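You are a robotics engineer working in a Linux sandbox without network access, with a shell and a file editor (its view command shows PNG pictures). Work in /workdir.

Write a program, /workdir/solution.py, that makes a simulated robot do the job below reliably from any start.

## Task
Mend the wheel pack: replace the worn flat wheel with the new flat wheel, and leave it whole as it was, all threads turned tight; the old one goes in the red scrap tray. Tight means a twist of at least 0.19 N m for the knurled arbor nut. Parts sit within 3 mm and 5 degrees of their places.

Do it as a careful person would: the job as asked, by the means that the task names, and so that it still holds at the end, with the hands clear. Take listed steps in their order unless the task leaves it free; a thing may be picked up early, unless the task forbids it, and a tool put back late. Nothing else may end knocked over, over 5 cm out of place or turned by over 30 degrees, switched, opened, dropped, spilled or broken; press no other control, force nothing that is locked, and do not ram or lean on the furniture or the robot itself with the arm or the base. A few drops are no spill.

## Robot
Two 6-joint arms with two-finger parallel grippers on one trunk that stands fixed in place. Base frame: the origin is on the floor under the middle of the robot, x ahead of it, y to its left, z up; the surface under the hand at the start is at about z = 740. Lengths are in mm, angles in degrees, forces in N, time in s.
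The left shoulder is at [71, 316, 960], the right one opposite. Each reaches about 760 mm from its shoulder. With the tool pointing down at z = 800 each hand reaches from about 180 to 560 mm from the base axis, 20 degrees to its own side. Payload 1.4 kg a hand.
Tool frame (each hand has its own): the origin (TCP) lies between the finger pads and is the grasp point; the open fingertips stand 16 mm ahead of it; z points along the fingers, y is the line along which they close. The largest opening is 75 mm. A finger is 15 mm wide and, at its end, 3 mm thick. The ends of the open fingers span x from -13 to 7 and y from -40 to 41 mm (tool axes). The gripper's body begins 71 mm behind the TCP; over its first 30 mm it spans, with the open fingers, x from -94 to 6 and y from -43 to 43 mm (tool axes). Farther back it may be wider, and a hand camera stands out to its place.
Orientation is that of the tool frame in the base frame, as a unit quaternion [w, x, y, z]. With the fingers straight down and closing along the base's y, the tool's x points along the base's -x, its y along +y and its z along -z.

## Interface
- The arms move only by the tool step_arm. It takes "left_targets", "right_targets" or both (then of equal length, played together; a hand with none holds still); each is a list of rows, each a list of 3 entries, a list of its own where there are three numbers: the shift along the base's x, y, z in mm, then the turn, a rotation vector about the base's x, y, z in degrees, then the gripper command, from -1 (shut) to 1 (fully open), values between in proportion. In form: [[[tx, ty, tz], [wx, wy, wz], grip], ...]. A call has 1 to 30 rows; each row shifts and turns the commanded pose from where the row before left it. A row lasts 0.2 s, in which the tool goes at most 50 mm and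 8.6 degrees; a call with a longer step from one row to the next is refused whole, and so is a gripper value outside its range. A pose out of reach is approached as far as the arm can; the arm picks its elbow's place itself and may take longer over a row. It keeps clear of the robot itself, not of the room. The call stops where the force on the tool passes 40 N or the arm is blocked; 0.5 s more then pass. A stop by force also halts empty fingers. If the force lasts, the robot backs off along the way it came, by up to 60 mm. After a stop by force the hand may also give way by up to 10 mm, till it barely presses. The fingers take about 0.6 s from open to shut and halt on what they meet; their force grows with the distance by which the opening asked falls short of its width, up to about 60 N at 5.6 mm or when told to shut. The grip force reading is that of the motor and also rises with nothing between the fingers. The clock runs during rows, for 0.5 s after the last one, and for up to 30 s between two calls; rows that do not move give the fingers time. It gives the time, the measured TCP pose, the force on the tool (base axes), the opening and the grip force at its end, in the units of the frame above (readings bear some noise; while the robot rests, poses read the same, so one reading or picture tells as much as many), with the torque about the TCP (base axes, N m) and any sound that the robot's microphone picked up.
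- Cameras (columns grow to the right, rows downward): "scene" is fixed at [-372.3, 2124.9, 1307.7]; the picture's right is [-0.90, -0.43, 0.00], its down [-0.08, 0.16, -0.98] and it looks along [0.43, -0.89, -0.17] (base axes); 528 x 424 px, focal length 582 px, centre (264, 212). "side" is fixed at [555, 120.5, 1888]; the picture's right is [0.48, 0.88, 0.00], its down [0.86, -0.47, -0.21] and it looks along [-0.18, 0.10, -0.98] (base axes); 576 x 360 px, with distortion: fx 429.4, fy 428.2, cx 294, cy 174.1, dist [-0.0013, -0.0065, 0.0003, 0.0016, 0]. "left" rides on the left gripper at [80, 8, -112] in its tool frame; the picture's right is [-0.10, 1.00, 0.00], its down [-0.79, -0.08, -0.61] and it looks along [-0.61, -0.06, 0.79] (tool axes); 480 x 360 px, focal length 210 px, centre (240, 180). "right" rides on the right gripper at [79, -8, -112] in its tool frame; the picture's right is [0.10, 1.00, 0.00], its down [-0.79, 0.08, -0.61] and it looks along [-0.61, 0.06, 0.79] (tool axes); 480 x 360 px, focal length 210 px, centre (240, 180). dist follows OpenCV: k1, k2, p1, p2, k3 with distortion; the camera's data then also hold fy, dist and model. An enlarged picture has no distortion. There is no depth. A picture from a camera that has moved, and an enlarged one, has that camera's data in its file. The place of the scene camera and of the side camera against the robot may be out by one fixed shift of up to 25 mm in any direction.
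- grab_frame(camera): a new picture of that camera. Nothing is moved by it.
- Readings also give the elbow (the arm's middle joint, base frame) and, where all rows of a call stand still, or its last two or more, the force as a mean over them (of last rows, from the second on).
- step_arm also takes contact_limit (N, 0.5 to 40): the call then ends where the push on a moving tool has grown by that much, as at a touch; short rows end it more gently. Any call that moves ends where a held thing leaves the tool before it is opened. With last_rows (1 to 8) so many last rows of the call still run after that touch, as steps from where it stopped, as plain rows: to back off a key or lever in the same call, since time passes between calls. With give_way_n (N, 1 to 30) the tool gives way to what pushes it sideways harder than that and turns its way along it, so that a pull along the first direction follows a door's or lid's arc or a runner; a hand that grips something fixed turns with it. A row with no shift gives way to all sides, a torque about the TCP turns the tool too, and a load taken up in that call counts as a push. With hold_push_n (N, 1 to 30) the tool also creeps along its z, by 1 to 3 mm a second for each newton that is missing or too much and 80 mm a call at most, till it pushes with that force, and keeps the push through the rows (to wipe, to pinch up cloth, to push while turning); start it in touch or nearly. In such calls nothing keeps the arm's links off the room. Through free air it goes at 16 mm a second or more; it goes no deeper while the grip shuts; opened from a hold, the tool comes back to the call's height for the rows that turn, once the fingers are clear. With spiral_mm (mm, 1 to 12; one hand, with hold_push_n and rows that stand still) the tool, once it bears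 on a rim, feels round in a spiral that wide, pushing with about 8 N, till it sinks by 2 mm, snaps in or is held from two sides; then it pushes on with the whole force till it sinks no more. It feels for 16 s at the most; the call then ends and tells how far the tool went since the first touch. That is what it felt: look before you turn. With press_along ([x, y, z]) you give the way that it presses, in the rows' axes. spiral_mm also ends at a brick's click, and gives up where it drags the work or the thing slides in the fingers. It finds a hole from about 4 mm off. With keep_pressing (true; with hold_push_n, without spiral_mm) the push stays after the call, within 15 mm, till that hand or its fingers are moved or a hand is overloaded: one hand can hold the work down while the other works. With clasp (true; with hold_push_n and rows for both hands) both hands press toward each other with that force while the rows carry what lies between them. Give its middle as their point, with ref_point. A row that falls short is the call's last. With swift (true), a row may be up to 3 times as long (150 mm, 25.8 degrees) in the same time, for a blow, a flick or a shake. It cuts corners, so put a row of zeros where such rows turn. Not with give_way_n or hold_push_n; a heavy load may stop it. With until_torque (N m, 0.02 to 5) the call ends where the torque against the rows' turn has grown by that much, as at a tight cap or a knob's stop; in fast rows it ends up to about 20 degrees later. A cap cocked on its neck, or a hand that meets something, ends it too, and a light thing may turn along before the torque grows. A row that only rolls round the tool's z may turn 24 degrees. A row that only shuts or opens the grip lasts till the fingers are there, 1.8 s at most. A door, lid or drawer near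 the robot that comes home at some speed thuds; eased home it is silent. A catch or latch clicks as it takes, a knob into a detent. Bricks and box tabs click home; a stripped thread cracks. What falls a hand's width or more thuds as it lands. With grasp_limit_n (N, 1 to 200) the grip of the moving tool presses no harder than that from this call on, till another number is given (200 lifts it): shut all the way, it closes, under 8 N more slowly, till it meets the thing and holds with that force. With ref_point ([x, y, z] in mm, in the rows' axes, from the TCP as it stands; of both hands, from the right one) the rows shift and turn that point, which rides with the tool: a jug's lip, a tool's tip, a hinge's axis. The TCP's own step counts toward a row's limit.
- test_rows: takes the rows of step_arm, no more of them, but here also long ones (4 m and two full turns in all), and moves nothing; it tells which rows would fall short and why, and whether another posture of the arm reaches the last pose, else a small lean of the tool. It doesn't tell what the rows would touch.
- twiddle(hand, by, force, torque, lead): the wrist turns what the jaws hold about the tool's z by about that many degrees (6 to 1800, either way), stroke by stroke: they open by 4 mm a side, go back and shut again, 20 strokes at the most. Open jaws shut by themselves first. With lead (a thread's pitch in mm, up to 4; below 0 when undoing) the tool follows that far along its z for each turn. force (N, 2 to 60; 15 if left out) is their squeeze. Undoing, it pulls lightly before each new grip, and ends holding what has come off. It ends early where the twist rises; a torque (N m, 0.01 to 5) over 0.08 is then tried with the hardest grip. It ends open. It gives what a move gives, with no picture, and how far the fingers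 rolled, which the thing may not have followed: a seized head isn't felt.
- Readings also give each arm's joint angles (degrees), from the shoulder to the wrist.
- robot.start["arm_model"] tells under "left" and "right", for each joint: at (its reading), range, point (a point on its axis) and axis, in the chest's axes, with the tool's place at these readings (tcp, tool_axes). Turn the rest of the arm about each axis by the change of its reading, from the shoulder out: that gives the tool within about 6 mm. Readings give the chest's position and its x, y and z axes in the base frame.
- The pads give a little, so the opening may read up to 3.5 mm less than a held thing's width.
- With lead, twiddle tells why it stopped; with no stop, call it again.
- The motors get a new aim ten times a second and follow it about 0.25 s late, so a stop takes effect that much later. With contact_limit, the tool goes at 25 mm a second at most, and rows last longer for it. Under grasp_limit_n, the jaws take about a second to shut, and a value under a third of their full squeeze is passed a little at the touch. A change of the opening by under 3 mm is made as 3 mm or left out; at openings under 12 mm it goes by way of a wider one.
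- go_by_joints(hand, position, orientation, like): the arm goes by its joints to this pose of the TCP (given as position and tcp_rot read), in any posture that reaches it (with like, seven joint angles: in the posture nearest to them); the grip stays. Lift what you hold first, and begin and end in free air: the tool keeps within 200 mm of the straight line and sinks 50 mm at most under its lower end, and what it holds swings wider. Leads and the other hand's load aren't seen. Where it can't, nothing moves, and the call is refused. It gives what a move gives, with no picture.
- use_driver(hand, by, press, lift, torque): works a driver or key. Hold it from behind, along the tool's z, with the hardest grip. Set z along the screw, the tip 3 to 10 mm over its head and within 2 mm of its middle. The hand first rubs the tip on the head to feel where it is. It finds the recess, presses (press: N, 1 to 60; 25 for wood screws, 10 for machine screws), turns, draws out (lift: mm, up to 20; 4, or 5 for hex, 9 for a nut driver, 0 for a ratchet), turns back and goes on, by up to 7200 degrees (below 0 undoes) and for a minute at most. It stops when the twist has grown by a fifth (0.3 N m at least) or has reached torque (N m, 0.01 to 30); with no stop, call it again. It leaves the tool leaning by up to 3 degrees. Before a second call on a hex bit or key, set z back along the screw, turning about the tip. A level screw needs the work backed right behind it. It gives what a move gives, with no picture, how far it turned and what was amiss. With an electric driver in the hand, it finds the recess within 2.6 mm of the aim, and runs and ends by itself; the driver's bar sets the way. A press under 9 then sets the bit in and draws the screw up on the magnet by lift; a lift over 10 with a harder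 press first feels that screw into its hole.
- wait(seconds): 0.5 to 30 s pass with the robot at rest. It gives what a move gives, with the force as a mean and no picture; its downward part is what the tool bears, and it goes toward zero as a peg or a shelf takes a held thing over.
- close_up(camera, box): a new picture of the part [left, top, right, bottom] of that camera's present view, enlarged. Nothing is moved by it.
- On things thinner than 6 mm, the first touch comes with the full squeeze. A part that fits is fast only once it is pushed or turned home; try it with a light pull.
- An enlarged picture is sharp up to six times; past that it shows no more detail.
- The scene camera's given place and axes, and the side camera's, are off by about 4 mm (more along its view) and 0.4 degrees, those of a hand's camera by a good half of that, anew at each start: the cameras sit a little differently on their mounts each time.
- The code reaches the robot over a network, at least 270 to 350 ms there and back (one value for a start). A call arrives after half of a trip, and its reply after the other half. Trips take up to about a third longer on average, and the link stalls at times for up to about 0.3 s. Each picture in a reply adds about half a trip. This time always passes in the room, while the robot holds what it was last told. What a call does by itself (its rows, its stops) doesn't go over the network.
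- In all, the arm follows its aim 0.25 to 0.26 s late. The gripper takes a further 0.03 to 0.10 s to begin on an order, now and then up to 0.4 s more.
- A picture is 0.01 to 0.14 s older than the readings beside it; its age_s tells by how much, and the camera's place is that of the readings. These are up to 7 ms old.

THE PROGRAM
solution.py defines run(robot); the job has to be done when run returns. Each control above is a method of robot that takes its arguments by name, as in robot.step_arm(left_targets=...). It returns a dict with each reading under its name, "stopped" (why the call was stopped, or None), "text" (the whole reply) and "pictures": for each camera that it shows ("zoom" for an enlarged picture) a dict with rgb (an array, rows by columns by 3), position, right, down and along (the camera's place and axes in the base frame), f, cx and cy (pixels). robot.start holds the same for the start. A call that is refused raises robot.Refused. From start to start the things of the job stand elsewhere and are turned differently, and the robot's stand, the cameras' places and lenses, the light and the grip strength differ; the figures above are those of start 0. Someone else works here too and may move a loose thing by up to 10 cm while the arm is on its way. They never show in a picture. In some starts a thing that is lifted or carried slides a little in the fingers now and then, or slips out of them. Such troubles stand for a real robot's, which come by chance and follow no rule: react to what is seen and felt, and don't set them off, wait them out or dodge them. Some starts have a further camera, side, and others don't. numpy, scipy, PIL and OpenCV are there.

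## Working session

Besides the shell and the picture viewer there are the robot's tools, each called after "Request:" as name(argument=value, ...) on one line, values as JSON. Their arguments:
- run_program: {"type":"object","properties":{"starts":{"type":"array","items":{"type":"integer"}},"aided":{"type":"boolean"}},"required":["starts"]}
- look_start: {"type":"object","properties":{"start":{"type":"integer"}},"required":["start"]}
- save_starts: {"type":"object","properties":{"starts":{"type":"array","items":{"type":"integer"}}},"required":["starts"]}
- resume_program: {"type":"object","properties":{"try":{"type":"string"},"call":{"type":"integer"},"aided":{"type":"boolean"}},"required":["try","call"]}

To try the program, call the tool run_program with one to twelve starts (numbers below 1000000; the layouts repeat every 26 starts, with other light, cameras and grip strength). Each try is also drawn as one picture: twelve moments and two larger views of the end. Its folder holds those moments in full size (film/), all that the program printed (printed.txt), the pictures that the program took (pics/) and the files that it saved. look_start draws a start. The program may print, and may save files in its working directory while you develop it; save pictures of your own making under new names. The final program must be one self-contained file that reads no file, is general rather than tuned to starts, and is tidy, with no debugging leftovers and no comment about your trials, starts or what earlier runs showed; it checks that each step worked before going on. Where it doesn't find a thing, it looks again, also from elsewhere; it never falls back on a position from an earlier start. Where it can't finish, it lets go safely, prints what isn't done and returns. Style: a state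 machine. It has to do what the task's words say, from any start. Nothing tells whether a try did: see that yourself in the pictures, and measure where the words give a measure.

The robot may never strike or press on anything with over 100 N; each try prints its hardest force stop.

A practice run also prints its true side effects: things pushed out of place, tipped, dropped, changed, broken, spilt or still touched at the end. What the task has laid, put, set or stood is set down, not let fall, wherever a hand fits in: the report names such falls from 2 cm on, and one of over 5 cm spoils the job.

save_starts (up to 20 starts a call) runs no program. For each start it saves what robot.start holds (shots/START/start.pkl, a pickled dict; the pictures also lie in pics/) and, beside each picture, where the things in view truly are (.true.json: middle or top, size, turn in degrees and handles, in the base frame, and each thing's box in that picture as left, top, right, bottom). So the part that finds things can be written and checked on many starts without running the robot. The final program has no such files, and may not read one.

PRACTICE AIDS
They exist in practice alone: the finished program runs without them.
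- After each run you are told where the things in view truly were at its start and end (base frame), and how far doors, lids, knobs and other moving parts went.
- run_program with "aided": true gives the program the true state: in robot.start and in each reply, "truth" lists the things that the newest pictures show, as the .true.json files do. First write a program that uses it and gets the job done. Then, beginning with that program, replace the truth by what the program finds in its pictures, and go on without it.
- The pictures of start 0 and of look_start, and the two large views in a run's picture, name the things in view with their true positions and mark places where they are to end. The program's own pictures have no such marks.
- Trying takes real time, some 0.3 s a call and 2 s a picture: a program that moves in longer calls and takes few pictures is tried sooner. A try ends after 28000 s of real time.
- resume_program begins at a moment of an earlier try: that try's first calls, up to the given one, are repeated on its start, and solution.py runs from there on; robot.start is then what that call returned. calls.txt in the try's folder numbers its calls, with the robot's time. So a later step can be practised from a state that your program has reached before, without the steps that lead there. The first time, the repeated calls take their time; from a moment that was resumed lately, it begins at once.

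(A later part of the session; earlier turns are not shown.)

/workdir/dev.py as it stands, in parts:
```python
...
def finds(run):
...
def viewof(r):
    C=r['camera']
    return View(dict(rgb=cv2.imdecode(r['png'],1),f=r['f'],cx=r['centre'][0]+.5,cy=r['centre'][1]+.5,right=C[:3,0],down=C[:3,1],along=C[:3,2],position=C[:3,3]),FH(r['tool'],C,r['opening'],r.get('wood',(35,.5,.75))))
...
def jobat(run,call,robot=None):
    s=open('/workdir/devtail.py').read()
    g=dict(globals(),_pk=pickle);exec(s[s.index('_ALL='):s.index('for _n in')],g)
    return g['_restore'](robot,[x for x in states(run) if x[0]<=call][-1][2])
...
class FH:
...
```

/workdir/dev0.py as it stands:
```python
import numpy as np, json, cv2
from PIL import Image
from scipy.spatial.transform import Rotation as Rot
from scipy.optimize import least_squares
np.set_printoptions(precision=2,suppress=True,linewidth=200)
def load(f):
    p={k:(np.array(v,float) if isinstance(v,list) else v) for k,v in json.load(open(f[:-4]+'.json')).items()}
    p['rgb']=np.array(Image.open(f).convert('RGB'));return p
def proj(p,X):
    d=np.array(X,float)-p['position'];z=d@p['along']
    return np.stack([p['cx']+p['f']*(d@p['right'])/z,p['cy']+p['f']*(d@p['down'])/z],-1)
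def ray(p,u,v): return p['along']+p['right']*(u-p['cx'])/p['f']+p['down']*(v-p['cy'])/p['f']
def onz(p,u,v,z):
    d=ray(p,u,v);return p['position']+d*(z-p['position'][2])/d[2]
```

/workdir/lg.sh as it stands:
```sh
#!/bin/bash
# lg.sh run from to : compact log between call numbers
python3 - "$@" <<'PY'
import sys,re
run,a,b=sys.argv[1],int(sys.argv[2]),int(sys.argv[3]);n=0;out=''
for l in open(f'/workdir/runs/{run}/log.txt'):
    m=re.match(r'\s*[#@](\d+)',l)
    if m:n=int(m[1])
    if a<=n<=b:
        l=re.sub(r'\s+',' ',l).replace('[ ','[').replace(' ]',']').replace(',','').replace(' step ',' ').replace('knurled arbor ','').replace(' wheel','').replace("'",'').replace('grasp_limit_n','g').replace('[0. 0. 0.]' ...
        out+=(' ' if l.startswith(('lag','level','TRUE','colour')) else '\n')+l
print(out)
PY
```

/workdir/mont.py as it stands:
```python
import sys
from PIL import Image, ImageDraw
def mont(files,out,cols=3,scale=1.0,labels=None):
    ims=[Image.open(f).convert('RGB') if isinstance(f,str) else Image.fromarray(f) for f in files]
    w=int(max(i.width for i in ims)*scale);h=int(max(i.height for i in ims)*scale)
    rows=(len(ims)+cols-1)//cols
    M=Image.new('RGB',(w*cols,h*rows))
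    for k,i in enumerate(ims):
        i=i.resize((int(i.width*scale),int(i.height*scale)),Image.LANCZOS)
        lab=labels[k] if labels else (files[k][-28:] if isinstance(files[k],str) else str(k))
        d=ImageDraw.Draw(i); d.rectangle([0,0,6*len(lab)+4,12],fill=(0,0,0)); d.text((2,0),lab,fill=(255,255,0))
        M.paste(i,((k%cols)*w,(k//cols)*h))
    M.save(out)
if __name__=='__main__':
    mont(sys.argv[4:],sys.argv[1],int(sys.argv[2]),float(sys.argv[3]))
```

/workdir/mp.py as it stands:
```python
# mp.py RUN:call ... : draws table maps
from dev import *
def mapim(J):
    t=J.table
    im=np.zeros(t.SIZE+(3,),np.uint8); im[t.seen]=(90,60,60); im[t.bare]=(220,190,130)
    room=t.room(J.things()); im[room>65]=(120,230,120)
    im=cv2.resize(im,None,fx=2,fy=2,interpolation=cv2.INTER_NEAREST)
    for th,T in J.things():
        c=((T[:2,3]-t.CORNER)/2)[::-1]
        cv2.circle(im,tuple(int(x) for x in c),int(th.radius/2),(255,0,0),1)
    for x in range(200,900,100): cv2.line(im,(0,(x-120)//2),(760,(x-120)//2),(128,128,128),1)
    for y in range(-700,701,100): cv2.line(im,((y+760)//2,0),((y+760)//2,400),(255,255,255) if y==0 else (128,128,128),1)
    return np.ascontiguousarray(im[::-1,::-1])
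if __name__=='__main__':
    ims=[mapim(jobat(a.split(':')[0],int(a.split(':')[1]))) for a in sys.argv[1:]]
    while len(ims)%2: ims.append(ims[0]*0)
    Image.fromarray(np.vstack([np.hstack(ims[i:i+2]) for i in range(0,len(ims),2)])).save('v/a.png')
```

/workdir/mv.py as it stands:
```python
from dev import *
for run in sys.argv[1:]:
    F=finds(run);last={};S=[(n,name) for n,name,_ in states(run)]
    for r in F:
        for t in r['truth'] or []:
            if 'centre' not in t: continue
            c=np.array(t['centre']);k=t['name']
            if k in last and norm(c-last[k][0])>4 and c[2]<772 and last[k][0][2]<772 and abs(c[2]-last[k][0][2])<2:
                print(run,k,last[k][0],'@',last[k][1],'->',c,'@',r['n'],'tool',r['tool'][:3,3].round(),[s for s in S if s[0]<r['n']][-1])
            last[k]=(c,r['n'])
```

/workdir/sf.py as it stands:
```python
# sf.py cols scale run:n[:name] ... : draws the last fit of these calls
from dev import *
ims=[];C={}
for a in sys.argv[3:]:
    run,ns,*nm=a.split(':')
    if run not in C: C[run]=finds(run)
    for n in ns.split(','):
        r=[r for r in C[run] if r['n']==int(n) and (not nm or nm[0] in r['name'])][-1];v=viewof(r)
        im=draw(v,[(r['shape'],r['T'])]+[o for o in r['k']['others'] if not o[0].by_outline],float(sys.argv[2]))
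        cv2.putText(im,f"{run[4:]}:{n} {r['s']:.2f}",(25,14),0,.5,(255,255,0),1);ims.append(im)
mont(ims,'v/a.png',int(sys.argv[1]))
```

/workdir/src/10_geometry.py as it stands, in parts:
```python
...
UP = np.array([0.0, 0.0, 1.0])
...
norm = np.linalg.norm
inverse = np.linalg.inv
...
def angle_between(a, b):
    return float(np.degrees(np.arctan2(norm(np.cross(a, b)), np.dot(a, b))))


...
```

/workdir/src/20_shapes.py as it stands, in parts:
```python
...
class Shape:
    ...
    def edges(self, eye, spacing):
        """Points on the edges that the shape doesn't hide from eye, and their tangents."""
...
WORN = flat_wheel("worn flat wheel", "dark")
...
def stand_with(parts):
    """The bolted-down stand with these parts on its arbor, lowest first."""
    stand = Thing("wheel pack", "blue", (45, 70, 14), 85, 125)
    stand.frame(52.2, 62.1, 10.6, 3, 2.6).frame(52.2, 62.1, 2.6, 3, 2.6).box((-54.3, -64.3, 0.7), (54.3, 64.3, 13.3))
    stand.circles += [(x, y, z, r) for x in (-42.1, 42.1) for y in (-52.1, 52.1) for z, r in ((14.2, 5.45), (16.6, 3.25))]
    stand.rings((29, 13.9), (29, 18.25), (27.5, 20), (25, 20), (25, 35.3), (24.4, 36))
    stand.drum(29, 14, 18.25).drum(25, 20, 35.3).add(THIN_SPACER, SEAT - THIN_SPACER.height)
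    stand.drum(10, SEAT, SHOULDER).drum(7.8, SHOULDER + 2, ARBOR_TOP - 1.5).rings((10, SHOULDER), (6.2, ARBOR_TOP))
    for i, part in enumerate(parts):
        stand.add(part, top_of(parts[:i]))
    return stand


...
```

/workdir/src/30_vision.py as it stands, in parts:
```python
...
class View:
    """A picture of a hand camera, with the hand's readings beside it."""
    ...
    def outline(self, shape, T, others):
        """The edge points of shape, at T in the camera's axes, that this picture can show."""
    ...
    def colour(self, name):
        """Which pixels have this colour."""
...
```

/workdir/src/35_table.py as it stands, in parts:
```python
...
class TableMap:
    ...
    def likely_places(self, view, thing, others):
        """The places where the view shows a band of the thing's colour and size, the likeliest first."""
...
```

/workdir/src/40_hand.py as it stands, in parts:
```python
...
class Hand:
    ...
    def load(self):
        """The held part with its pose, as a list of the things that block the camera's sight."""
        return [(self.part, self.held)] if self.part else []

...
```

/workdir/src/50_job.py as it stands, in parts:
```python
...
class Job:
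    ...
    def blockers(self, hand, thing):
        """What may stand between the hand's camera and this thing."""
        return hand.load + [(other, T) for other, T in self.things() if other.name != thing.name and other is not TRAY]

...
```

Request:
run_program(starts=[1,15,20,24,9,10,6,14], aided=true)

```text
start 1: the program ran to its end; ended at 825 s after 514 calls; force stops 0; side effects: none; picture: runs/014_start1/film.png
truly, at the start (base frame, mm): new flat wheel middle [678.0, -112.0, 750.0], turned -5.0 degrees; bevel wheel middle [553.0, 315.0, 814.0], turned -90.0 degrees; thick spacer middle [553.0, 315.0, 828.0], turned -90.0 degrees; dish wheel middle [553.0, 315.0, 841.0], turned -90.0 degrees; knurled arbor nut middle [553.0, 315.0, 857.0], turned -90.0 degrees; worn flat wheel middle [553.0, 315.0, 794.0], turned -90.0 degrees; red scrap tray top [513.0, -255.0, 744.0], turned -90.0 degrees; red scrap tray middle [513.0, -255.0, 751.0], turned -90.0 degrees; desk code reader middle [503.0, 55.0, 769.0], turned -80.0 degrees
truly, at the end (base frame, mm): new flat wheel middle [553.0, 315.0, 794.0], turned 61.0 degrees; bevel wheel middle [553.0, 315.0, 814.0], turned -91.0 degrees; thick spacer middle [553.0, 315.0, 828.0], turned -90.0 degrees; dish wheel middle [553.0, 315.0, 841.0], turned -91.0 degrees; knurled arbor nut middle [553.0, 315.0, 857.0], turned 51.0 degrees; worn flat wheel middle [517.0, -257.0, 754.0], turned -162.0 degrees; red scrap tray top [513.0, -255.0, 744.0], turned -90.0 degrees; red scrap tray middle [513.0, -255.0, 751.0], turned -90.0 degrees; desk code reader middle [503.0, 55.0, 769.0], turned -80.0 degrees
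Setback in set_down: the knurled arbor nut slipped out of the left hand.
Done: the pack is mended, its nut read 0.62 N m, and the worn wheel is in the tray.

start 15: the program ran to its end; ended at 839 s after 544 calls; force stops 0; side effects: none; picture: runs/014_start15/film.png
truly, at the start (base frame, mm): new flat wheel middle [665.0, -72.0, 750.0], turned -14.0 degrees; bevel wheel middle [553.0, 315.0, 814.0], turned -90.0 degrees; thick spacer middle [553.0, 315.0, 828.0], turned -90.0 degrees; dish wheel middle [553.0, 315.0, 841.0], turned -90.0 degrees; knurled arbor nut middle [553.0, 315.0, 857.0], turned -90.0 degrees; worn flat wheel middle [553.0, 315.0, 794.0], turned -90.0 degrees; red scrap tray top [513.0, -255.0, 744.0], turned -90.0 degrees; desk code reader middle [503.0, 55.0, 769.0], turned -80.0 degrees; red scrap tray middle [513.0, -255.0, 751.0], turned -90.0 degrees
truly, at the end (base frame, mm): new flat wheel middle [553.0, 315.0, 794.0], turned 47.0 degrees; bevel wheel middle [553.0, 315.0, 814.0], turned -90.0 degrees; thick spacer middle [553.0, 315.0, 828.0], turned -90.0 degrees; dish wheel middle [553.0, 315.0, 841.0], turned -90.0 degrees; knurled arbor nut middle [553.0, 315.0, 857.0], turned -72.0 degrees; worn flat wheel middle [516.0, -258.0, 754.0], turned -166.0 degrees; red scrap tray top [513.0, -255.0, 744.0], turned -90.0 degrees; red scrap tray middle [513.0, -255.0, 751.0], turned -90.0 degrees; desk code reader middle [503.0, 55.0, 769.0], turned -80.0 degrees
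Done: the pack is mended, its nut read 0.65 N m, and the worn wheel is in the tray.

start 20: the program ran to its end; ended at 844 s after 524 calls; force stops 0; side effects: none; picture: runs/014_start20/film.png
truly, at the start (base frame, mm): new flat wheel middle [634.0, -71.0, 750.0], turned 72.0 degrees; bevel wheel middle [553.0, 215.0, 814.0], turned -90.0 degrees; thick spacer middle [553.0, 215.0, 828.0], turned -90.0 degrees; dish wheel middle [553.0, 215.0, 841.0], turned -90.0 degrees; knurled arbor nut middle [553.0, 215.0, 857.0], turned -90.0 degrees; worn flat wheel middle [553.0, 215.0, 794.0], turned -90.0 degrees; red scrap tray top [547.0, -256.0, 744.0], turned 1.0 degrees; desk code reader middle [503.0, -45.0, 769.0], turned -80.0 degrees; red scrap tray middle [547.0, -256.0, 751.0], turned 1.0 degrees
truly, at the end (base frame, mm): thin spacer middle [553.0, 215.0, 780.0], turned -90.0 degrees; new flat wheel middle [553.0, 215.0, 794.0], turned 104.0 degrees; bevel wheel middle [553.0, 215.0, 814.0], turned -90.0 degrees; thick spacer middle [553.0, 215.0, 828.0], turned -89.0 degrees; dish wheel middle [553.0, 215.0, 841.0], turned -89.0 degrees; knurled arbor nut middle [553.0, 215.0, 857.0], turned -34.0 degrees; worn flat wheel middle [548.0, -259.0, 754.0], turned -153.0 degrees; red scrap tray top [547.0, -256.0, 744.0], turned 1.0 degrees; red scrap tray middle [547.0, -256.0, 751.0], turned 1.0 degrees; desk code reader middle [503.0, -45.0, 769.0], turned -80.0 degrees
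Done: the pack is mended, its nut read 0.76 N m, and the worn wheel is in the tray.

start 24: the program ran to its end; ended at 861 s after 517 calls; force stops 0; side effects: none; picture: runs/014_start24/film.png
truly, at the start (base frame, mm): new flat wheel middle [630.0, -130.0, 750.0], turned -140.0 degrees; bevel wheel middle [553.0, 265.0, 814.0], turned -90.0 degrees; thick spacer middle [553.0, 265.0, 828.0], turned -90.0 degrees; dish wheel middle [553.0, 265.0, 841.0], turned -90.0 degrees; knurled arbor nut middle [553.0, 265.0, 857.0], turned -90.0 degrees; worn flat wheel middle [553.0, 265.0, 794.0], turned -90.0 degrees; red scrap tray top [513.0, -305.0, 744.0], turned -90.0 degrees; desk code reader middle [503.0, 5.0, 769.0], turned -80.0 degrees; red scrap tray middle [513.0, -305.0, 751.0], turned -90.0 degrees
truly, at the end (base frame, mm): new flat wheel middle [553.0, 265.0, 794.0], turned -79.0 degrees; bevel wheel middle [553.0, 265.0, 814.0], turned -89.0 degrees; thick spacer middle [553.0, 265.0, 828.0], turned -75.0 degrees; dish wheel middle [553.0, 265.0, 841.0], turned -90.0 degrees; knurled arbor nut middle [553.0, 265.0, 857.0], turned 26.0 degrees; worn flat wheel middle [514.0, -307.0, 754.0], turned -167.0 degrees; red scrap tray top [513.0, -305.0, 744.0], turned -90.0 degrees; red scrap tray middle [513.0, -305.0, 751.0], turned -90.0 degrees
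Done: the pack is mended, its nut read 0.82 N m, and the worn wheel is in the tray.

start 9: the program ran to its end; ended at 397 s after 201 calls; force stops 0; side effects: none; picture: runs/014_start9/film.png
truly, at the start (base frame, mm): new flat wheel middle [497.0, 171.0, 750.0], turned -168.0 degrees; bevel wheel middle [553.0, 315.0, 814.0], turned -90.0 degrees; dish wheel middle [553.0, 315.0, 841.0], turned -90.0 degrees; knurled arbor nut middle [553.0, 315.0, 857.0], turned -90.0 degrees; worn flat wheel middle [553.0, 315.0, 794.0], turned -90.0 degrees; red scrap tray top [513.0, -255.0, 744.0], turned -90.0 degrees; desk code reader middle [503.0, 55.0, 769.0], turned -80.0 degrees; red scrap tray middle [513.0, -255.0, 751.0], turned -90.0 degrees
truly, at the end (base frame, mm): new flat wheel middle [497.0, 171.0, 750.0], turned -168.0 degrees; bevel wheel middle [429.0, 316.0, 749.0], turned -101.0 degrees; thick spacer middle [443.0, 392.0, 745.0], turned -79.0 degrees; dish wheel middle [533.0, 591.0, 748.0], turned -61.0 degrees; knurled arbor nut middle [506.0, 478.0, 748.0], turned -69.0 degrees; worn flat wheel middle [554.0, 315.0, 794.0], turned -91.0 degrees; red scrap tray top [513.0, -255.0, 744.0], turned -90.0 degrees; red scrap tray middle [513.0, -255.0, 751.0], turned -90.0 degrees; desk code reader middle [503.0, 55.0, 769.0], turned -80.0 degrees
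Setback in set_down: no room for the bevel wheel.
Setback in set_down: no room for the bevel wheel.
Setback in set_down: no room for the bevel wheel.
Setback in set_down: no room for the bevel wheel.
Setback in set_down: no room for the bevel wheel.
Setback in set_down: no room for the bevel wheel.
Setback in set_down: no room for the bevel wheel.
Setback in set_down: no room for the bevel wheel.
Not done: the new flat wheel isn't on the arbor; the bevel wheel isn't on the arbor; the thick spacer isn't on the arbor; the dish wheel isn't on the arbor; the knurled arbor nut isn't on the arbor; the nut hasn't been tightened; the worn wheel isn't in the scrap tray; the last check is missing.

start 10: the program ran to its end; ended at 867 s after 527 calls; force stops 0; side effects: code reader was pushed out of place; picture: runs/014_start10/film.png
truly, at the start (base frame, mm): new flat wheel middle [492.0, 276.0, 750.0], turned 81.0 degrees; bevel wheel middle [453.0, 415.0, 814.0], turned -90.0 degrees; thick spacer middle [453.0, 415.0, 828.0], turned -90.0 degrees; dish wheel middle [453.0, 415.0, 841.0], turned -90.0 degrees; knurled arbor nut middle [453.0, 415.0, 857.0], turned -90.0 degrees; worn flat wheel middle [453.0, 415.0, 794.0], turned -90.0 degrees; red scrap tray top [413.0, -155.0, 744.0], turned -90.0 degrees; red scrap tray middle [413.0, -155.0, 751.0], turned -90.0 degrees
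truly, at the end (base frame, mm): new flat wheel middle [453.0, 415.0, 794.0], turned 101.0 degrees; bevel wheel middle [453.0, 415.0, 814.0], turned -87.0 degrees; thick spacer middle [453.0, 415.0, 828.0], turned -85.0 degrees; dish wheel middle [453.0, 415.0, 841.0], turned -111.0 degrees; knurled arbor nut middle [453.0, 415.0, 857.0], turned -7.0 degrees; worn flat wheel middle [570.0, 6.0, 750.0], turned -134.0 degrees; red scrap tray top [413.0, -155.0, 744.0], turned -90.0 degrees; desk code reader middle [310.0, 223.0, 769.0], turned -84.0 degrees; red scrap tray middle [413.0, -155.0, 751.0], turned -90.0 degrees
Setback in pick_up: the thick spacer slipped out of the left hand.
Setback in pick_up: the left hand didn't get there: out of reach.
Setback in pick_up: the worn flat wheel is out of reach.
Setback in pick_up: the worn flat wheel is out of reach.
Setback in pick_up: the worn flat wheel is out of reach.
Setback in pick_up: the worn flat wheel is out of reach.
Setback in pick_up: the worn flat wheel is out of reach.
Setback in pick_up: the worn flat wheel is out of reach.
Setback in pick_up: the worn flat wheel is out of reach.
Not done: the worn wheel isn't in the scrap tray; the last check is missing.

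start 6: the program ran to its end; ended at 842 s after 492 calls; force stops 0; side effects: none; picture: runs/014_start6/film.png
truly, at the start (base frame, mm): new flat wheel middle [477.0, 81.0, 750.0], turned 166.0 degrees; bevel wheel middle [553.0, 215.0, 814.0], turned -90.0 degrees; thick spacer middle [553.0, 215.0, 828.0], turned -90.0 degrees; dish wheel middle [553.0, 215.0, 841.0], turned -90.0 degrees; knurled arbor nut middle [553.0, 215.0, 857.0], turned -90.0 degrees; worn flat wheel middle [553.0, 215.0, 794.0], turned -90.0 degrees; red scrap tray top [470.0, -184.0, 744.0], turned 88.0 degrees; red scrap tray middle [470.0, -184.0, 751.0], turned 88.0 degrees; desk code reader middle [503.0, -45.0, 769.0], turned -80.0 degrees
truly, at the end (base frame, mm): thin spacer middle [553.0, 215.0, 780.0], turned -90.0 degrees; new flat wheel middle [553.0, 215.0, 794.0], turned -176.0 degrees; bevel wheel middle [553.0, 215.0, 814.0], turned -89.0 degrees; thick spacer middle [553.0, 215.0, 828.0], turned -89.0 degrees; dish wheel middle [553.0, 215.0, 841.0], turned -89.0 degrees; knurled arbor nut middle [553.0, 215.0, 857.0], turned -47.0 degrees; worn flat wheel middle [470.0, -186.0, 754.0], turned -126.0 degrees; red scrap tray top [470.0, -184.0, 744.0], turned 88.0 degrees; red scrap tray middle [470.0, -184.0, 751.0], turned 88.0 degrees; desk code reader middle [503.0, -45.0, 769.0], turned -80.0 degrees
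Done: the pack is mended, its nut read 0.80 N m, and the worn wheel is in the tray.

start 14: the program ran to its end; ended at 55 s after 43 calls; force stops 0; side effects: none; picture: runs/014_start14/film.png
truly, at the start (base frame, mm): new flat wheel middle [463.0, 140.0, 750.0], turned -7.0 degrees; bevel wheel middle [553.0, 265.0, 814.0], turned -90.0 degrees; thick spacer middle [553.0, 265.0, 828.0], turned -90.0 degrees; dish wheel middle [553.0, 265.0, 841.0], turned -90.0 degrees; knurled arbor nut middle [553.0, 265.0, 857.0], turned -90.0 degrees; worn flat wheel middle [553.0, 265.0, 794.0], turned -90.0 degrees; red scrap tray top [513.0, -305.0, 744.0], turned -90.0 degrees; desk code reader middle [503.0, 5.0, 769.0], turned -80.0 degrees; red scrap tray middle [513.0, -305.0, 751.0], turned -90.0 degrees
truly, at the end (base frame, mm): new flat wheel middle [463.0, 140.0, 750.0], turned -7.0 degrees; bevel wheel middle [553.0, 265.0, 814.0], turned -90.0 degrees; thick spacer middle [553.0, 265.0, 828.0], turned -90.0 degrees; dish wheel middle [553.0, 265.0, 841.0], turned -90.0 degrees; knurled arbor nut middle [553.0, 265.0, 857.0], turned -90.0 degrees; worn flat wheel middle [553.0, 265.0, 794.0], turned -90.0 degrees; red scrap tray top [513.0, -305.0, 744.0], turned -90.0 degrees; red scrap tray middle [513.0, -305.0, 751.0], turned -90.0 degrees
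Setback in unscrew: the pack doesn't look as it should.
Setback in unscrew: the pack doesn't look as it should.
Setback in unscrew: the pack doesn't look as it should.
Setback in unscrew: the pack doesn't look as it should.
Setback in unscrew: the pack doesn't look as it should.
Setback in unscrew: the pack doesn't look as it should.
Setback in unscrew: the pack doesn't look as it should.
Setback in unscrew: the pack doesn't look as it should.
Not done: the new flat wheel isn't on the arbor; the nut hasn't been tightened; the worn wheel isn't in the scrap tray; the last check is missing.
```

```bash
cd /workdir; ./lg.sh 014_start14 0 22 | cut -c1-200; python3 sf.py 3 1 014_start14:9,19,20
```

```text
== survey (call 0 cpu 0) [worn flat bevel thick spacer dish nut] []
#1 t3 l n10 [64. -167.3 -0.3] [-2.9 -24. -12.] -> [299.6 319.4 1020.3] F [1.2 0.9 1.7] T [-0.06 0.01 -0.03] w 75.0 0.1 lag [-0.4 -0.6 0.3] [0.2 0.08 -0.19]
#2 t6 r n13 [37.4 -241.1 -0.2] [2.5 -23.7 11.8] -> [299.4 -320.0 1020.6] F [1.8 1.3 1.9] T [-0.04 -0.01 -0.03] w 75.0 0.0 lag [-0.6 0. 0.6] [-0.3 0.19 -0.18]
@3 find fingers span 7 s=0.93 at [302.4 317.76 1018.2] d [3.12 -1.84 -2.1] rot [-0.14 -0.01 0.02]
@5 find fingers span 7 s=0.95 at [297.45 -319.54 1021.58] d [-2.79 0.98 0.86] rot [0.15 0.06 -0.01]
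@9 find pack span 8 s=0.76 at [563.91 269.81 753.37] d [-0.01 0. 0.01] rot [-0. -0. -0.] colour blue 4 12
@10 find pack span 8 s=0.74 at [580.43 264.26 763.06] d [-0.04 -0.01 0.02] rot [0.02 0.01 0.05] colour blue 6 12
@13 find red scrap tray span 8 s=0.81 at [517.5 -314.53 739.55] d [-0. -0. 0.] rot 0
@16 find new flat span 8 s=0.83 at [473.09 144.72 747.33] d [-0. 0. 0.] rot [0. -0. 0.] colour green 12 12
== unscrew (call 18 cpu 12) [worn flat bevel thick spacer dish nut] []
#19 t29 l n15 [278.4 -65.7 -112.2] [1.8 4.9 7.] -> [579.0 253.8 906.7] F [-0.6 1.3 0.3] T [0.0 -0.02 -0.02] w 56.0 0.1 lag [0.6 -0.5 -1.1] [-0.2 0.04 -0.3]
@20 find pack span 8 s=0.23 at [583.14 260.03 725.38] d [2.74 5.9 -14.62] rot [3.4 -1.12 -2.06]
@21 find pack span 30 s=0.29 at [567.83 257.33 729.29] d [-12.58 3.19 -10.71] rot [0.09 2.47 1.02]
!! unscrew Setback("the pack doesnt look as it should")
== recover (call 21 cpu 12) [worn flat bevel thick spacer dish nut] []
== unscrew (call 21 cpu 12) [worn flat bevel thick spacer dish nut] []
#22 t32 l n3 0 0 -> [579.0 253.9 906.7] F [2.5 0.5 0.7] T [-0.01 -0.02 -0.03] w 56.0 0.0 lag [0.6 -0.4 -1.1] [-0.2 0.04 -0.3]Traceback (most recent call last):
  File "/workdir/sf.py", line 8, in <module>
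    r=[r for r in C[run] if r['n']==int(n) and (not nm or nm[0] in r['name'])][-1];v=viewof(r)
      ~~~~~~~~~~~~~~~~~~~~~~~~~~~~~~~~~~~~~~~~~~~~~~~~~~~~~~~~~~~~~~~~~~~~~~~~^^^^
IndexError: list index out of range
```

View /workdir/v/a.png

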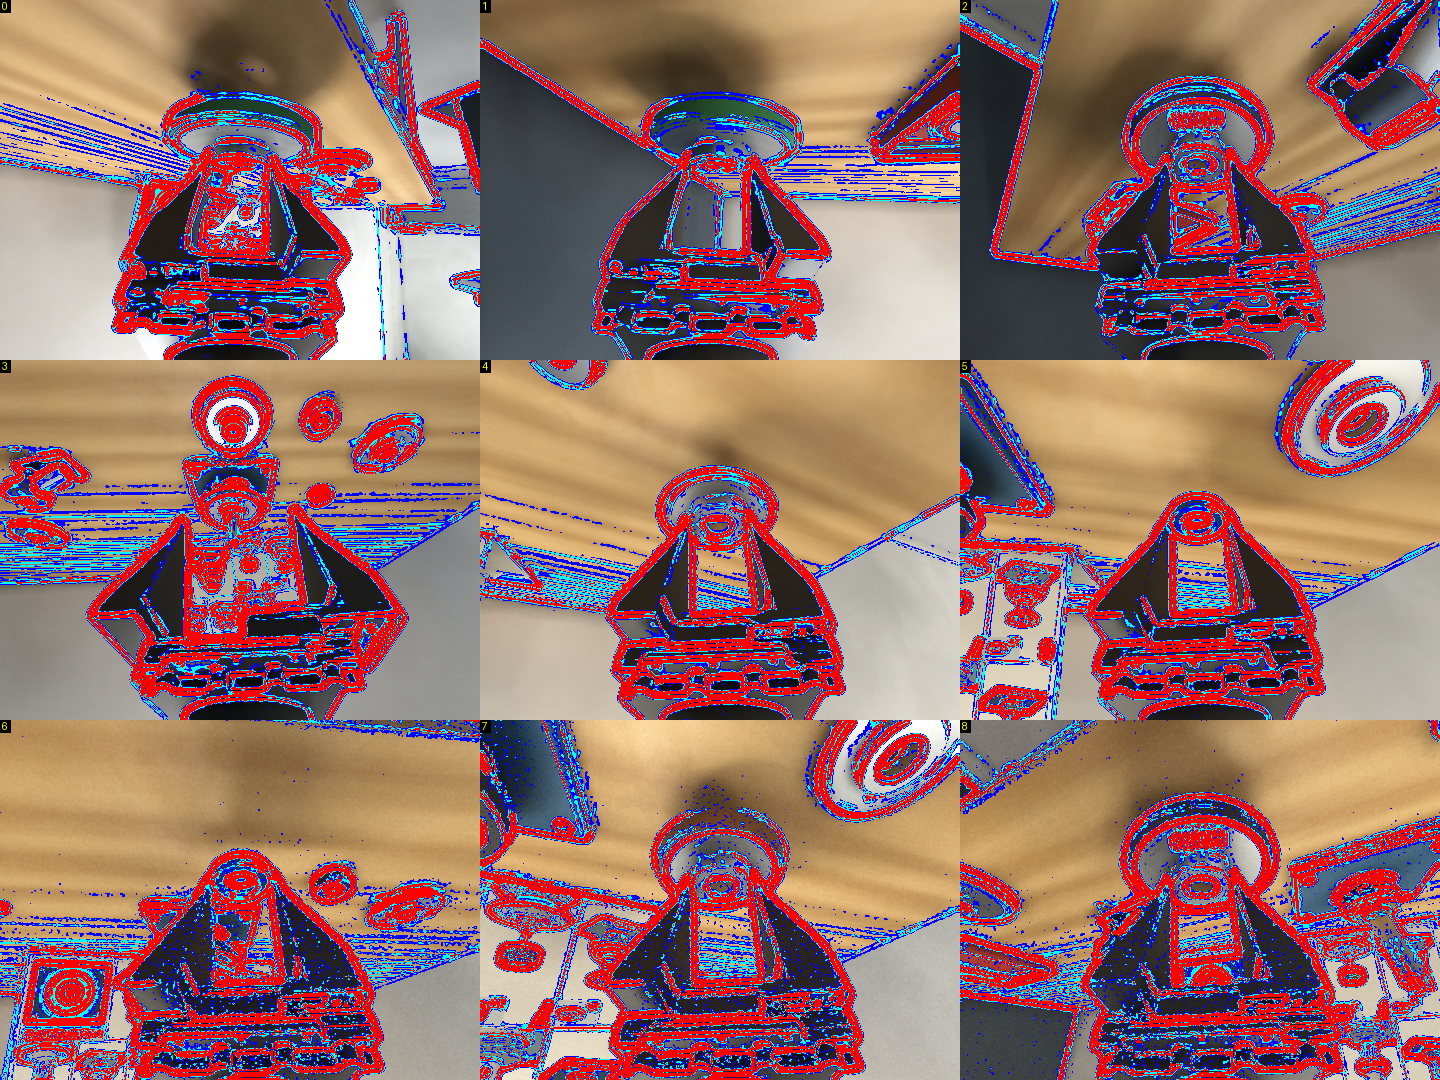

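```bash
cd /workdir && cat > st.sh <<'E'
#!/bin/bash
# st.sh run : the states of a run on one line
grep -E "^(==|!!)" runs/$1/log.txt | sed -E "s/== (\w+) \(call ([0-9]+).*\] \[(.*)\]/\1@\2:\3/; s/ wheel//g; s/knurled arbor //g; s/thick //g; s/ flat//g; s/'//g; s/Setback//" | uniq | tr '\n' ' '; echo
E
chmod +x st.sh; ./st.sh 014_start10; ./st.sh 014_start9; python3 mv.py 014_start10 014_start1 014_start15 014_start20 014_start24 014_start6; rm v/a.png; python3 mp.py 014_start10:20 014_start10:500 014_start9:20 014_start9:190
```

```text
survey@0: unscrew@17: set_down@90:nut pull_off@101: set_down@112:dish pull_off@123: set_down@134:spacer pull_off@145: set_down@156:bevel pull_off@166: set_down@177:worn pick_up@186: pick_up@191: pick_up@196: pick_up@201: slip_on@212:new pick_up@240: slip_on@251:bevel pick_up@273: !!  pick_up (the spacer slipped out of the left hand) recover@285:spacer trace@288: pick_up@291: slip_on@302:spacer pick_up@324: slip_on@335:dish pick_up@357: slip_on@370:nut start_thread@379:nut screw_on@384: tighten@434: pick_up@482: pick_up@486: !!  pick_up ("the left hand didnt get there: out of reach") recover@491: pick_up@491: !!  pick_up (the worn is out of reach) recover@491: survey@491: pick_up@497: !!  pick_up (the worn is out of reach) recover@497: survey@497: pick_up@503: !!  pick_up (the worn is out of reach) recover@503: survey@503: pick_up@512: !!  pick_up (the worn is out of reach) recover@512: survey@512: pick_up@517: !!  pick_up (the worn is out of reach) recover@517: survey@517: pick_up@522: !!  pick_up (the worn is out of reach) recover@522: survey@522: pick_up@527: !!  pick_up (the worn is out of reach) recover@527: give_up@527: report@527: 
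survey@0: unscrew@17: set_down@121:nut pull_off@132: set_down@143:dish pull_off@154: set_down@165:spacer pull_off@176: set_down@187:bevel !!  set_down (no room for the bevel) recover@187:bevel set_down@188:bevel !!  set_down (no room for the bevel) recover@188:bevel set_down@189:bevel !!  set_down (no room for the bevel) recover@189:bevel set_down@190:bevel !!  set_down (no room for the bevel) recover@190:bevel set_down@191:bevel !!  set_down (no room for the bevel) recover@191:bevel set_down@192:bevel !!  set_down (no room for the bevel) recover@192:bevel set_down@193:bevel !!  set_down (no room for the bevel) recover@193:bevel set_down@193:bevel !!  set_down (no room for the bevel) recover@193:bevel give_up@193:bevel report@201: 
014_start10 worn flat wheel [526.  40. 750.] @ 186 -> [570.   6. 750.] @ 189 tool [528.  25. 806.] (186, 'pick_up')
014_start10 dish wheel [368. 271. 748.] @ 191 -> [362. 290. 748.] @ 193 tool [376. 143. 794.] (191, 'pick_up')
014_start10 desk code reader [403. 155. 769.] @ 191 -> [311. 223. 769.] @ 193 tool [376. 143. 794.] (191, 'pick_up')
```

View /workdir/v/a.png

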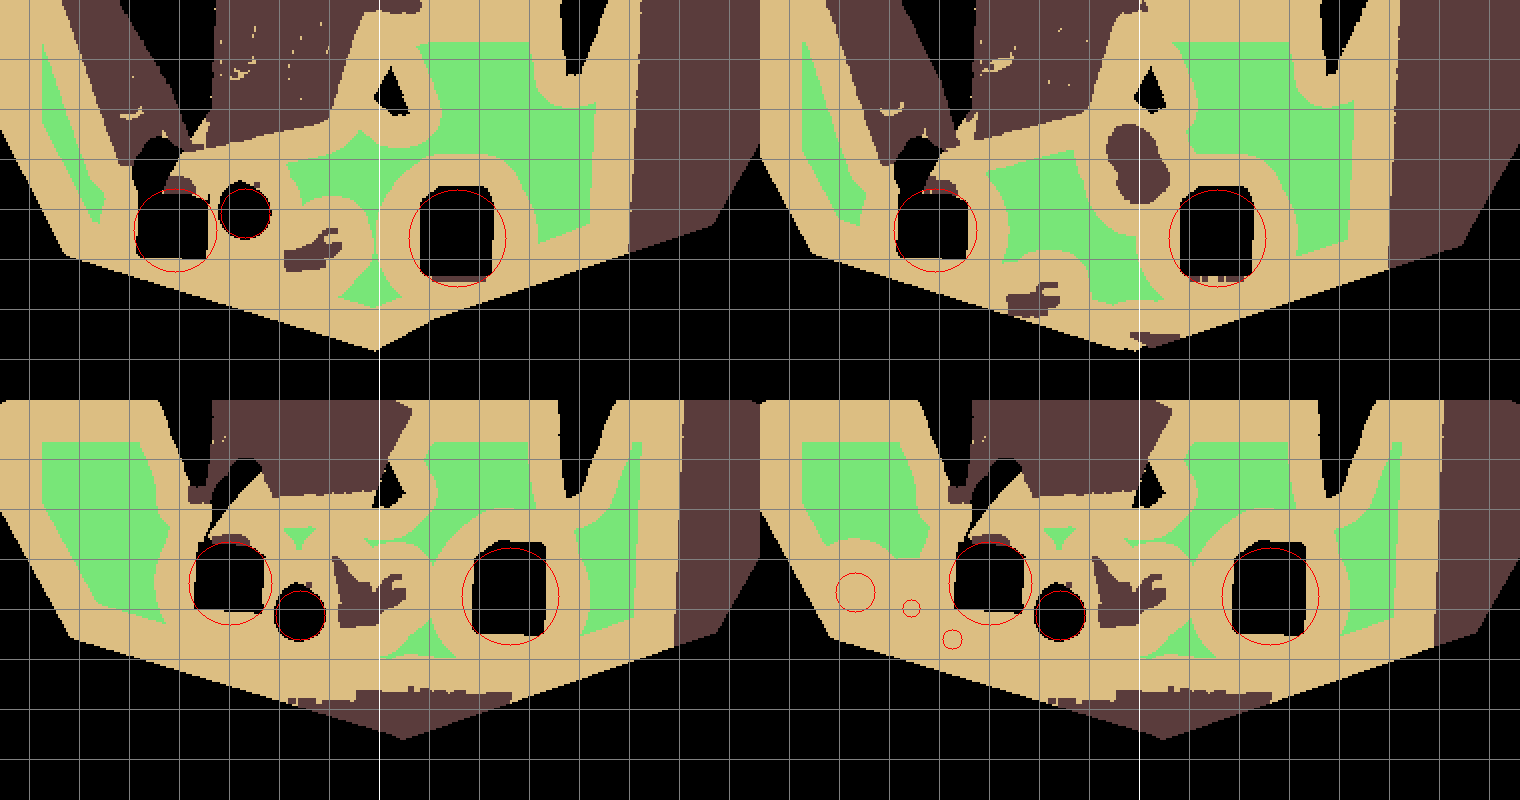

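```bash
cd /workdir && ./lg.sh 014_start10 185 204 | cut -c1-220; echo; ./lg.sh 014_start10 482 497 | cut -c1-260; rm v/a.png; python3 sf.py 3 1 014_start10:189,191,193
```

```text
#185 t334 l n3 [-0.2 -0.3 30.5] [-0.2 0.1 0.1] -> [525.9 35.0 801.9] F [4.6 -3.3 -2.5] T [0.02 0.0 0.0] w 56.4 0.0 lag [0.1 -0.1 -1.6] [0.02 0.06 -0.11]
@186 find worn flat span 12 s=0.83 at [533.05 22.31 742.36] d [-0.3 -2.69 0.21] rot [-2.9 -1.17 0.04]
@186 find worn flat span 8 s=0.83 at [533.05 22.31 742.36] d [0. -0. -0.] rot [-0. -0. 0.] colour dark 11 11
== pick_up (call 186 cpu 22) [] []
#187 t340 l n21 [-230.9 293.9 223.8] [-5.3 -6.9 18.] -> [293.2 328.9 1026.3] F [2.3 0.0 2.3] T [0.03 0.01 0.04] w 56.4 0.1 lag [-1.7 -0.1 -1.] [0.09 -0.24 0.33]
#188 t346 r n22 [229.7 342.8 -230.5] [2.3 1.8 22.4] -> [527.7 24.4 790.9] F [-11.9 -7.6 0.7] T [0.05 -0.03 0.07] w 56.1 0.2 lag [-2. 1.6 1.4] [-0.03 -0.04 -0.04]
@189 find worn flat span 30 s=0.23 at [571.17 9.4 753.02] d [38.49 -15.51 13.02] rot [-4.52 -13.48 -0.]
@189 find worn flat span 8 s=0.33 at [573.91 4.13 756.98] d [2.74 -5.27 3.96] rot [5.89 1.63 1.29]
@191 find worn flat span 8 s=0.33 at [388.31 159.23 730.75] d [0.39 -0. -0.8] rot [-0.15 -1.47 -0.02]
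@191 find worn flat span 8 s=0.76 at [377.11 135.86 728.29] d [-1.19 1.22 -0.66] rot [-0.03 0.33 -0.23] colour dark 3 3
== pick_up (call 191 cpu 26) [] []
#192 t355 r n11 [-158.8 123.4 -15.] [-21.9 -12.3 24.2] -> [374.9 143.3 779.1] F [1.9 0.1 2.5] T [-0.11 -0.01 -0.01] w 55.8 0.0 lag [4. -2.9 4.6] [0.18 -0.92 -0.06]
@193 find worn flat span 30 s=0.03 at [378.49 139.64 723.8] d [1.38 3.78 -4.49] rot [2.02 -0.19 0.43]
@193 find worn flat span 8 s=0.04 at [381.57 147.39 719.76] d [3.08 7.75 -4.04] rot [-1.59 -1.48 0.66]
@195 find worn flat span 8 s=0.35 at [290.47 309.89 776.56] d [1.4 -4.6 -1.8] rot [1.72 0.17 0.14]
@195 find worn flat span 8 s=0.53 at [269.52 320.65 752.76] d [0.17 -3.07 0.94] rot [-0.06 0.37 -0.16]
@196 find worn flat span 8 s=0.20 at [346.08 267.05 728.54] d [0.25 8.6 -6.25] rot [2.98 -0.32 0.39]
@196 find worn flat span 8 s=0.77 at [370.42 256.1 784.23] d [-0.46 -0.03 -0.03] rot [-0. -0.01 0.01] colour dark 3 3
== pick_up (call 196 cpu 33) [] []
#197 t372 r n24 [-70.9 -466.2 230.9] [21.1 10.1 -46.8] -> [299.9 -321.3 1005.5] F [-2.2 0.5 -1.4] T [-0.05 -0.03 -0.04] w 56.1 0.1 lag [-0.1 -1.3 0.1] [-0.14 -0.09 0.05]
#198 t375 l n11 [70.9 -62.4 -177.7] [-19.8 2.4 2.] -> [366.3 266.9 850.2] F [0.0 0.7 2.0] T [0.03 0.03 0.0] w 56.4 0.0 lag [0.5 0.3 0.6] [0.51 -0.1 -0.3]
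@199 find worn flat span 30 s=0.14 at [355.19 281.94 756.37] d [-15.22 25.85 -27.86] rot [7.79 10.75 -3.94]
@199 find worn flat span 8 s=0.29 at [358.54 288.26 739.01] d [3.35 6.32 -17.36] rot [5.44 0.38 -0.82]
@201 find worn flat span 8 s=0.89 at [495.06 270.67 741.19] d [0.02 -0. -0.01] rot [-0.01 0.01 -0.] colour dark 0 0
== pick_up (call 201 cpu 37) [] []
#202 t380 l n8 [123.5 2.1 -41.7] [22.7 4.9 4.8] -> [489.4 268.7 807.3] F [-0.4 0.7 0.9] T [-0.03 0.07 -0.02] w 56.4 0.1 lag [0.1 0. -0.6] [-0.15 -0.05 -0.15]
@203 find new flat span 30 s=0.80 at [494.01 273.52 740.06] d [1.98 5.02 0.06] rot [-0.63 -0.25 -0.]
@203 find new flat span 8 s=0.80 at [494.02 273.52 740.04] d [0.01 0. -0.02] rot [0.01 0. 0.] colour green 0 0
#204 t382 l n2 [1.8 5.3 -18.] [-0.6 -0.2 0.] -> [491.7 273.0 791.1] F [0.2 -0.7 1.4] T [0.01 0.03 0.01] w 56.4 0.1 lag [0.6 -1. 1.2] [0.04 -0.09 0.12]


@482 find pack span 8 s=0.73 at [462.01 415.8 740.73] d [3.98 6.05 0.73] rot [1.03 -0.86 0.41] colour dark 12 12 level 109.6 TRUE nut [453.0 415.0 857.0] -7.0 0 [849.0 865.0]
== pick_up (call 482 cpu 64) [new flat bevel thick spacer dish nut] []
#483 t804 l n9 [32.3 -137.8 -62.1] [0.7 -2.9 -8.2] -> [485.8 279.9 809.6] F [-0.4 0.6 1.2] T [-0.02 0.01 -0.07] w 56.1 0.0 lag [-0.6 -1. 0.3] [-0.08 0.11 0.08]
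@484 find worn flat span 30 s=0.04 at [481.28 302.28 726.32] d [-13.78 31.62 -14.88] rot [3.65 3.61 0.03]
@484 find worn flat span 8 s=0.05 at [476.38 299.06 730.31] d [-4.9 -3.23 3.99] rot [-1.82 1.57 0.19]
@486 find worn flat span 8 s=0.53 at [685.3 158.49 788.92] d [-2.88 3.1 3.01] rot [1.65 -4.6 1.3]
@486 find worn flat span 8 s=0.73 at [700.54 161.46 796.78] d [1.28 0.35 1.65] rot [-0.28 -3.49 0.27] colour dark 1 1
== pick_up (call 486 cpu 68) [new flat bevel thick spacer dish nut] []
#487 t812 l n12 [188.5 -105.6 45.9] [3.7 -44.6 -23.] -> [673.9 175.5 853.6] F [-3.2 0.5 1.2] T [0.0 0.02 0.03] w 56.1 0.0 lag [-1. 0.2 -1.6] [-0.15 0.36 0.45]
@488 find worn flat span 30 s=0.32 at [728.22 177.77 793.65] d [27.68 16.31 -3.13] rot [4.64 -6.1 5.62]
@488 find worn flat span 8 s=0.37 at [741.67 169.16 789.19] d [13.44 -8.61 -4.46] rot [-0.75 -1.75 -0.99]
@490 find worn flat span 8 s=0.25 at [783.51 148. 752.28] d [9.5 -8.98 -2.95] rot [-2.24 -0.63 -0.27]
@490 find worn flat span 8 s=0.73 at [699.53 158.32 737.22] d [-1.23 3.95 0.07] rot [-0.04 0.09 0.01] colour dark 7 8
#491 t817 l n10 [31.9 -1.7 -71.7] [-1.8 80.1 -3.9] -> [688.0 174.0 833.3] F [-5.6 0.6 0.8] T [0.01 -0.08 -0.01] w 56.1 0.1 [left hand out of reach approached as far as the arm can: row 4 (row 4: the arm is stretched; short by 3.0 mm and 3.0 degrees)] lag 0 0
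!! pick_up Setback("the left hand didnt get there: out of reach")
== recover (call 491 cpu 71) [new flat bevel thick spacer dish nut] []
== pick_up (call 491 cpu 71) [new flat bevel thick spacer dish nut] []
!! pick_up Setback(the worn flat is out of reach)
== recover (call 491 cpu 71) [new flat bevel thick spacer dish nut] []
== survey (call 491 cpu 71) [new flat bevel thick spacer dish nut] []
#492 t824 l n23 [-393.5 156. 190.7] [2.9 12.1 15.9] -> [293.2 331.2 1019.9] F [-1.3 -1.4 -0.9] T [0.06 -0.09 -0.03] w 56.1 0.1 lag [-1.3 1.2 -4.1] [-0.23 0.88 0.44]
@495 find worn flat span 8 s=0.45 at [958.22 281.31 690.22] d [13.95 -2.14 -7.14] rot [-0.28 -0.34 0.02]
@495 find worn flat span 8 s=0.66 at [849.69 335.29 742.06] d [-5.47 1.92 3.65] rot [0.77 -0.09 -0.39] colour dark 2 4
== pick_up (call 497 cpu 74) [new flat bevel thick spacer dish nut] []
!! pick_up Setback(the worn flat is out of reach)
== recover (call 497 cpu 74) [new flat bevel thick spacer dish nut] []
== survey (call 497 cpu 74) [new flat bevel thick spacer dish nut] []
```

```bash
cd /workdir && python3 sf.py 3 1 014_start10:189,191,196,201,490,495
```

```text
(no output)
```

View /workdir/v/a.png

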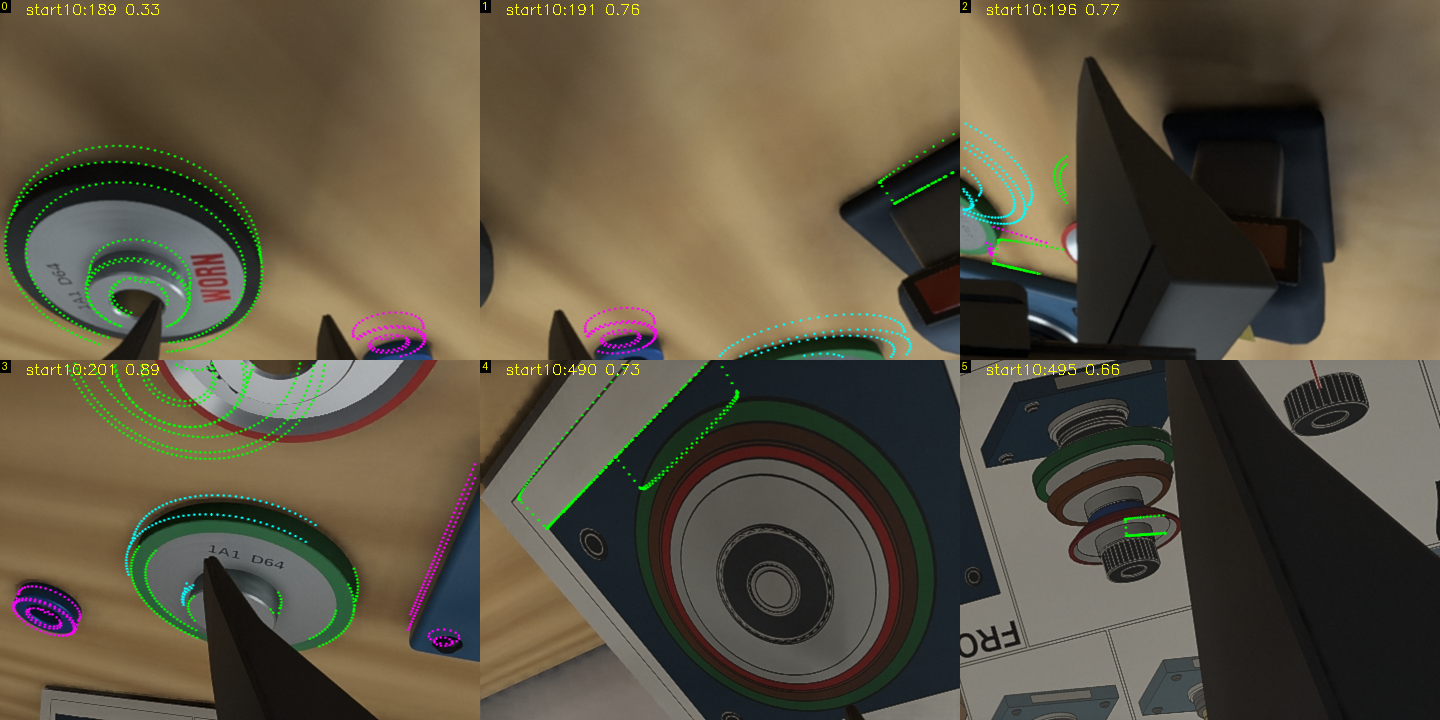

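```bash
cd /workdir && cat >> dev.py <<'E'
def fullview(run,r,file):
    """full frame taken at the pose of find record r"""
    j=json.load(open(f'/workdir/runs/{run}/pics/{file}.json'));C=r['camera']
    return View(dict(rgb=np.array(Image.open(f'/workdir/runs/{run}/pics/{file}.png').convert('RGB')),f=j['f'],cx=j['cx'],cy=j['cy']),FH(r['tool'],C,r['opening'],r['wood']))
E
ls runs/014_start10/pics | grep right.png | xargs; cat > t.py <<'E'
from dev import *
import collections
run='014_start10';F=finds(run);r=[r for r in F if r['n']==189][0]
f=[f[-13:-4] for f in sorted(glob.glob(f'runs/{run}/pics/*right.png')) if int(f[-13:-10])>100][0]
v=fullview(run,r,f);J=jobat(run,186)
print(v.wood,J.table.likely_places(v,WORN,J.blockers(J.hands[1],WORN)))
im=v.rgb.copy();im[v.colour('dark')]=(255,0,255);mont([v.rgb,im],'v/a.png',2)
R=collections.defaultdict(list)
for run in ['014_start10','014_start1','014_start15','014_start20','014_start24','014_start6']:
    for r in finds(run):
        if r['name'] in('stand','wheel pack') or r['s']<.5: continue
        v=viewof(r);T=inverse(v.camera)@r['T'];eye=inverse(T)[:3,3]
        n=len(r['shape'].edges(eye,np.clip(5*norm(eye)/v.f,1,4))[0]);c=len(v.outline(r['shape'],T,r['k']['others'])[0])/n
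        R[r['name']].append((round(c,2),round(r['s'],2),int(angle_between(eye,UP)),run[9:],r['n']))
for k,a in R.items(): print(k,sorted(set(a))[:14 if 'worn' in k else 4],max(x[2] for x in a))
E
rm v/a.png; python3 t.py
```

```text
000_right.png 007_right.png 009_right.png 013_right.png 016_right.png 019_right.png 225_right.png 229_right.png 544_right.png 547_right.png 549_right.png 554_right.png 556_right.png 563_right.png 565_right.png 568_right.png 570_right.png 573_right.png 575_right.png 578_right.png
[np.float32(37.894722), np.float32(0.3793103), np.float32(0.7058824)] [array([384., 152.]), array([392., 220.]), array([576.,   8.]), array([504., -28.]), array([476., 244.]), array([460., 160.])]
red scrap tray [(0.34, 0.98, 30, '24', 213), (0.37, 0.95, 31, '1', 212), (0.38, 0.96, 31, '1', 212), (0.39, 0.97, 31, '15', 228)] 48
new flat wheel [(0.25, 0.8, 37, '10', 203), (0.28, 0.85, 45, '10', 209), (0.29, 0.81, 40, '10', 205), (0.29, 0.84, 45, '10', 207)] 68
knurled arbor nut [(0.68, 0.81, 46, '20', 100), (0.69, 0.82, 45, '1', 391), (0.69, 0.82, 45, '1', 405), (0.69, 0.83, 45, '1', 393)] 46
dish wheel [(0.77, 0.76, 46, '24', 379), (0.77, 0.78, 46, '24', 373), (0.77, 0.78, 46, '24', 376), (0.77, 0.79, 47, '10', 352)] 48
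thick spacer [(0.74, 0.7, 48, '10', 319), (0.74, 0.73, 48, '10', 316), (0.74, 0.8, 48, '10', 313), (0.74, 0.87, 48, '10', 304)] 49
bevel wheel [(0.81, 0.67, 45, '24', 316), (0.81, 0.68, 46, '1', 315), (0.81, 0.68, 46, '15', 328), (0.81, 0.69, 47, '6', 288)] 48
worn flat wheel [(0.1, 0.73, 31, '10', 486), (0.13, 0.53, 58, '10', 486), (0.24, 0.53, 88, '10', 195), (0.24, 0.6, 87, '10', 515), (0.24, 0.62, 87, '10', 525), (0.24, 0.66, 89, '10', 495), (0.24, 0.76, 87, '10', 191), (0.25, 0.66, 89, '10', 520), (0.26, 0.77, 87, '10', 196), (0.27, 0.67, 89, '10', 506), (0.27, 0.72, 89, '10', 510), (0.28, 0.89, 55, '10', 201), (0.39, 0.52, 77, '10', 500), (0.63, 0.73, 87, '10', 490)] 89
```

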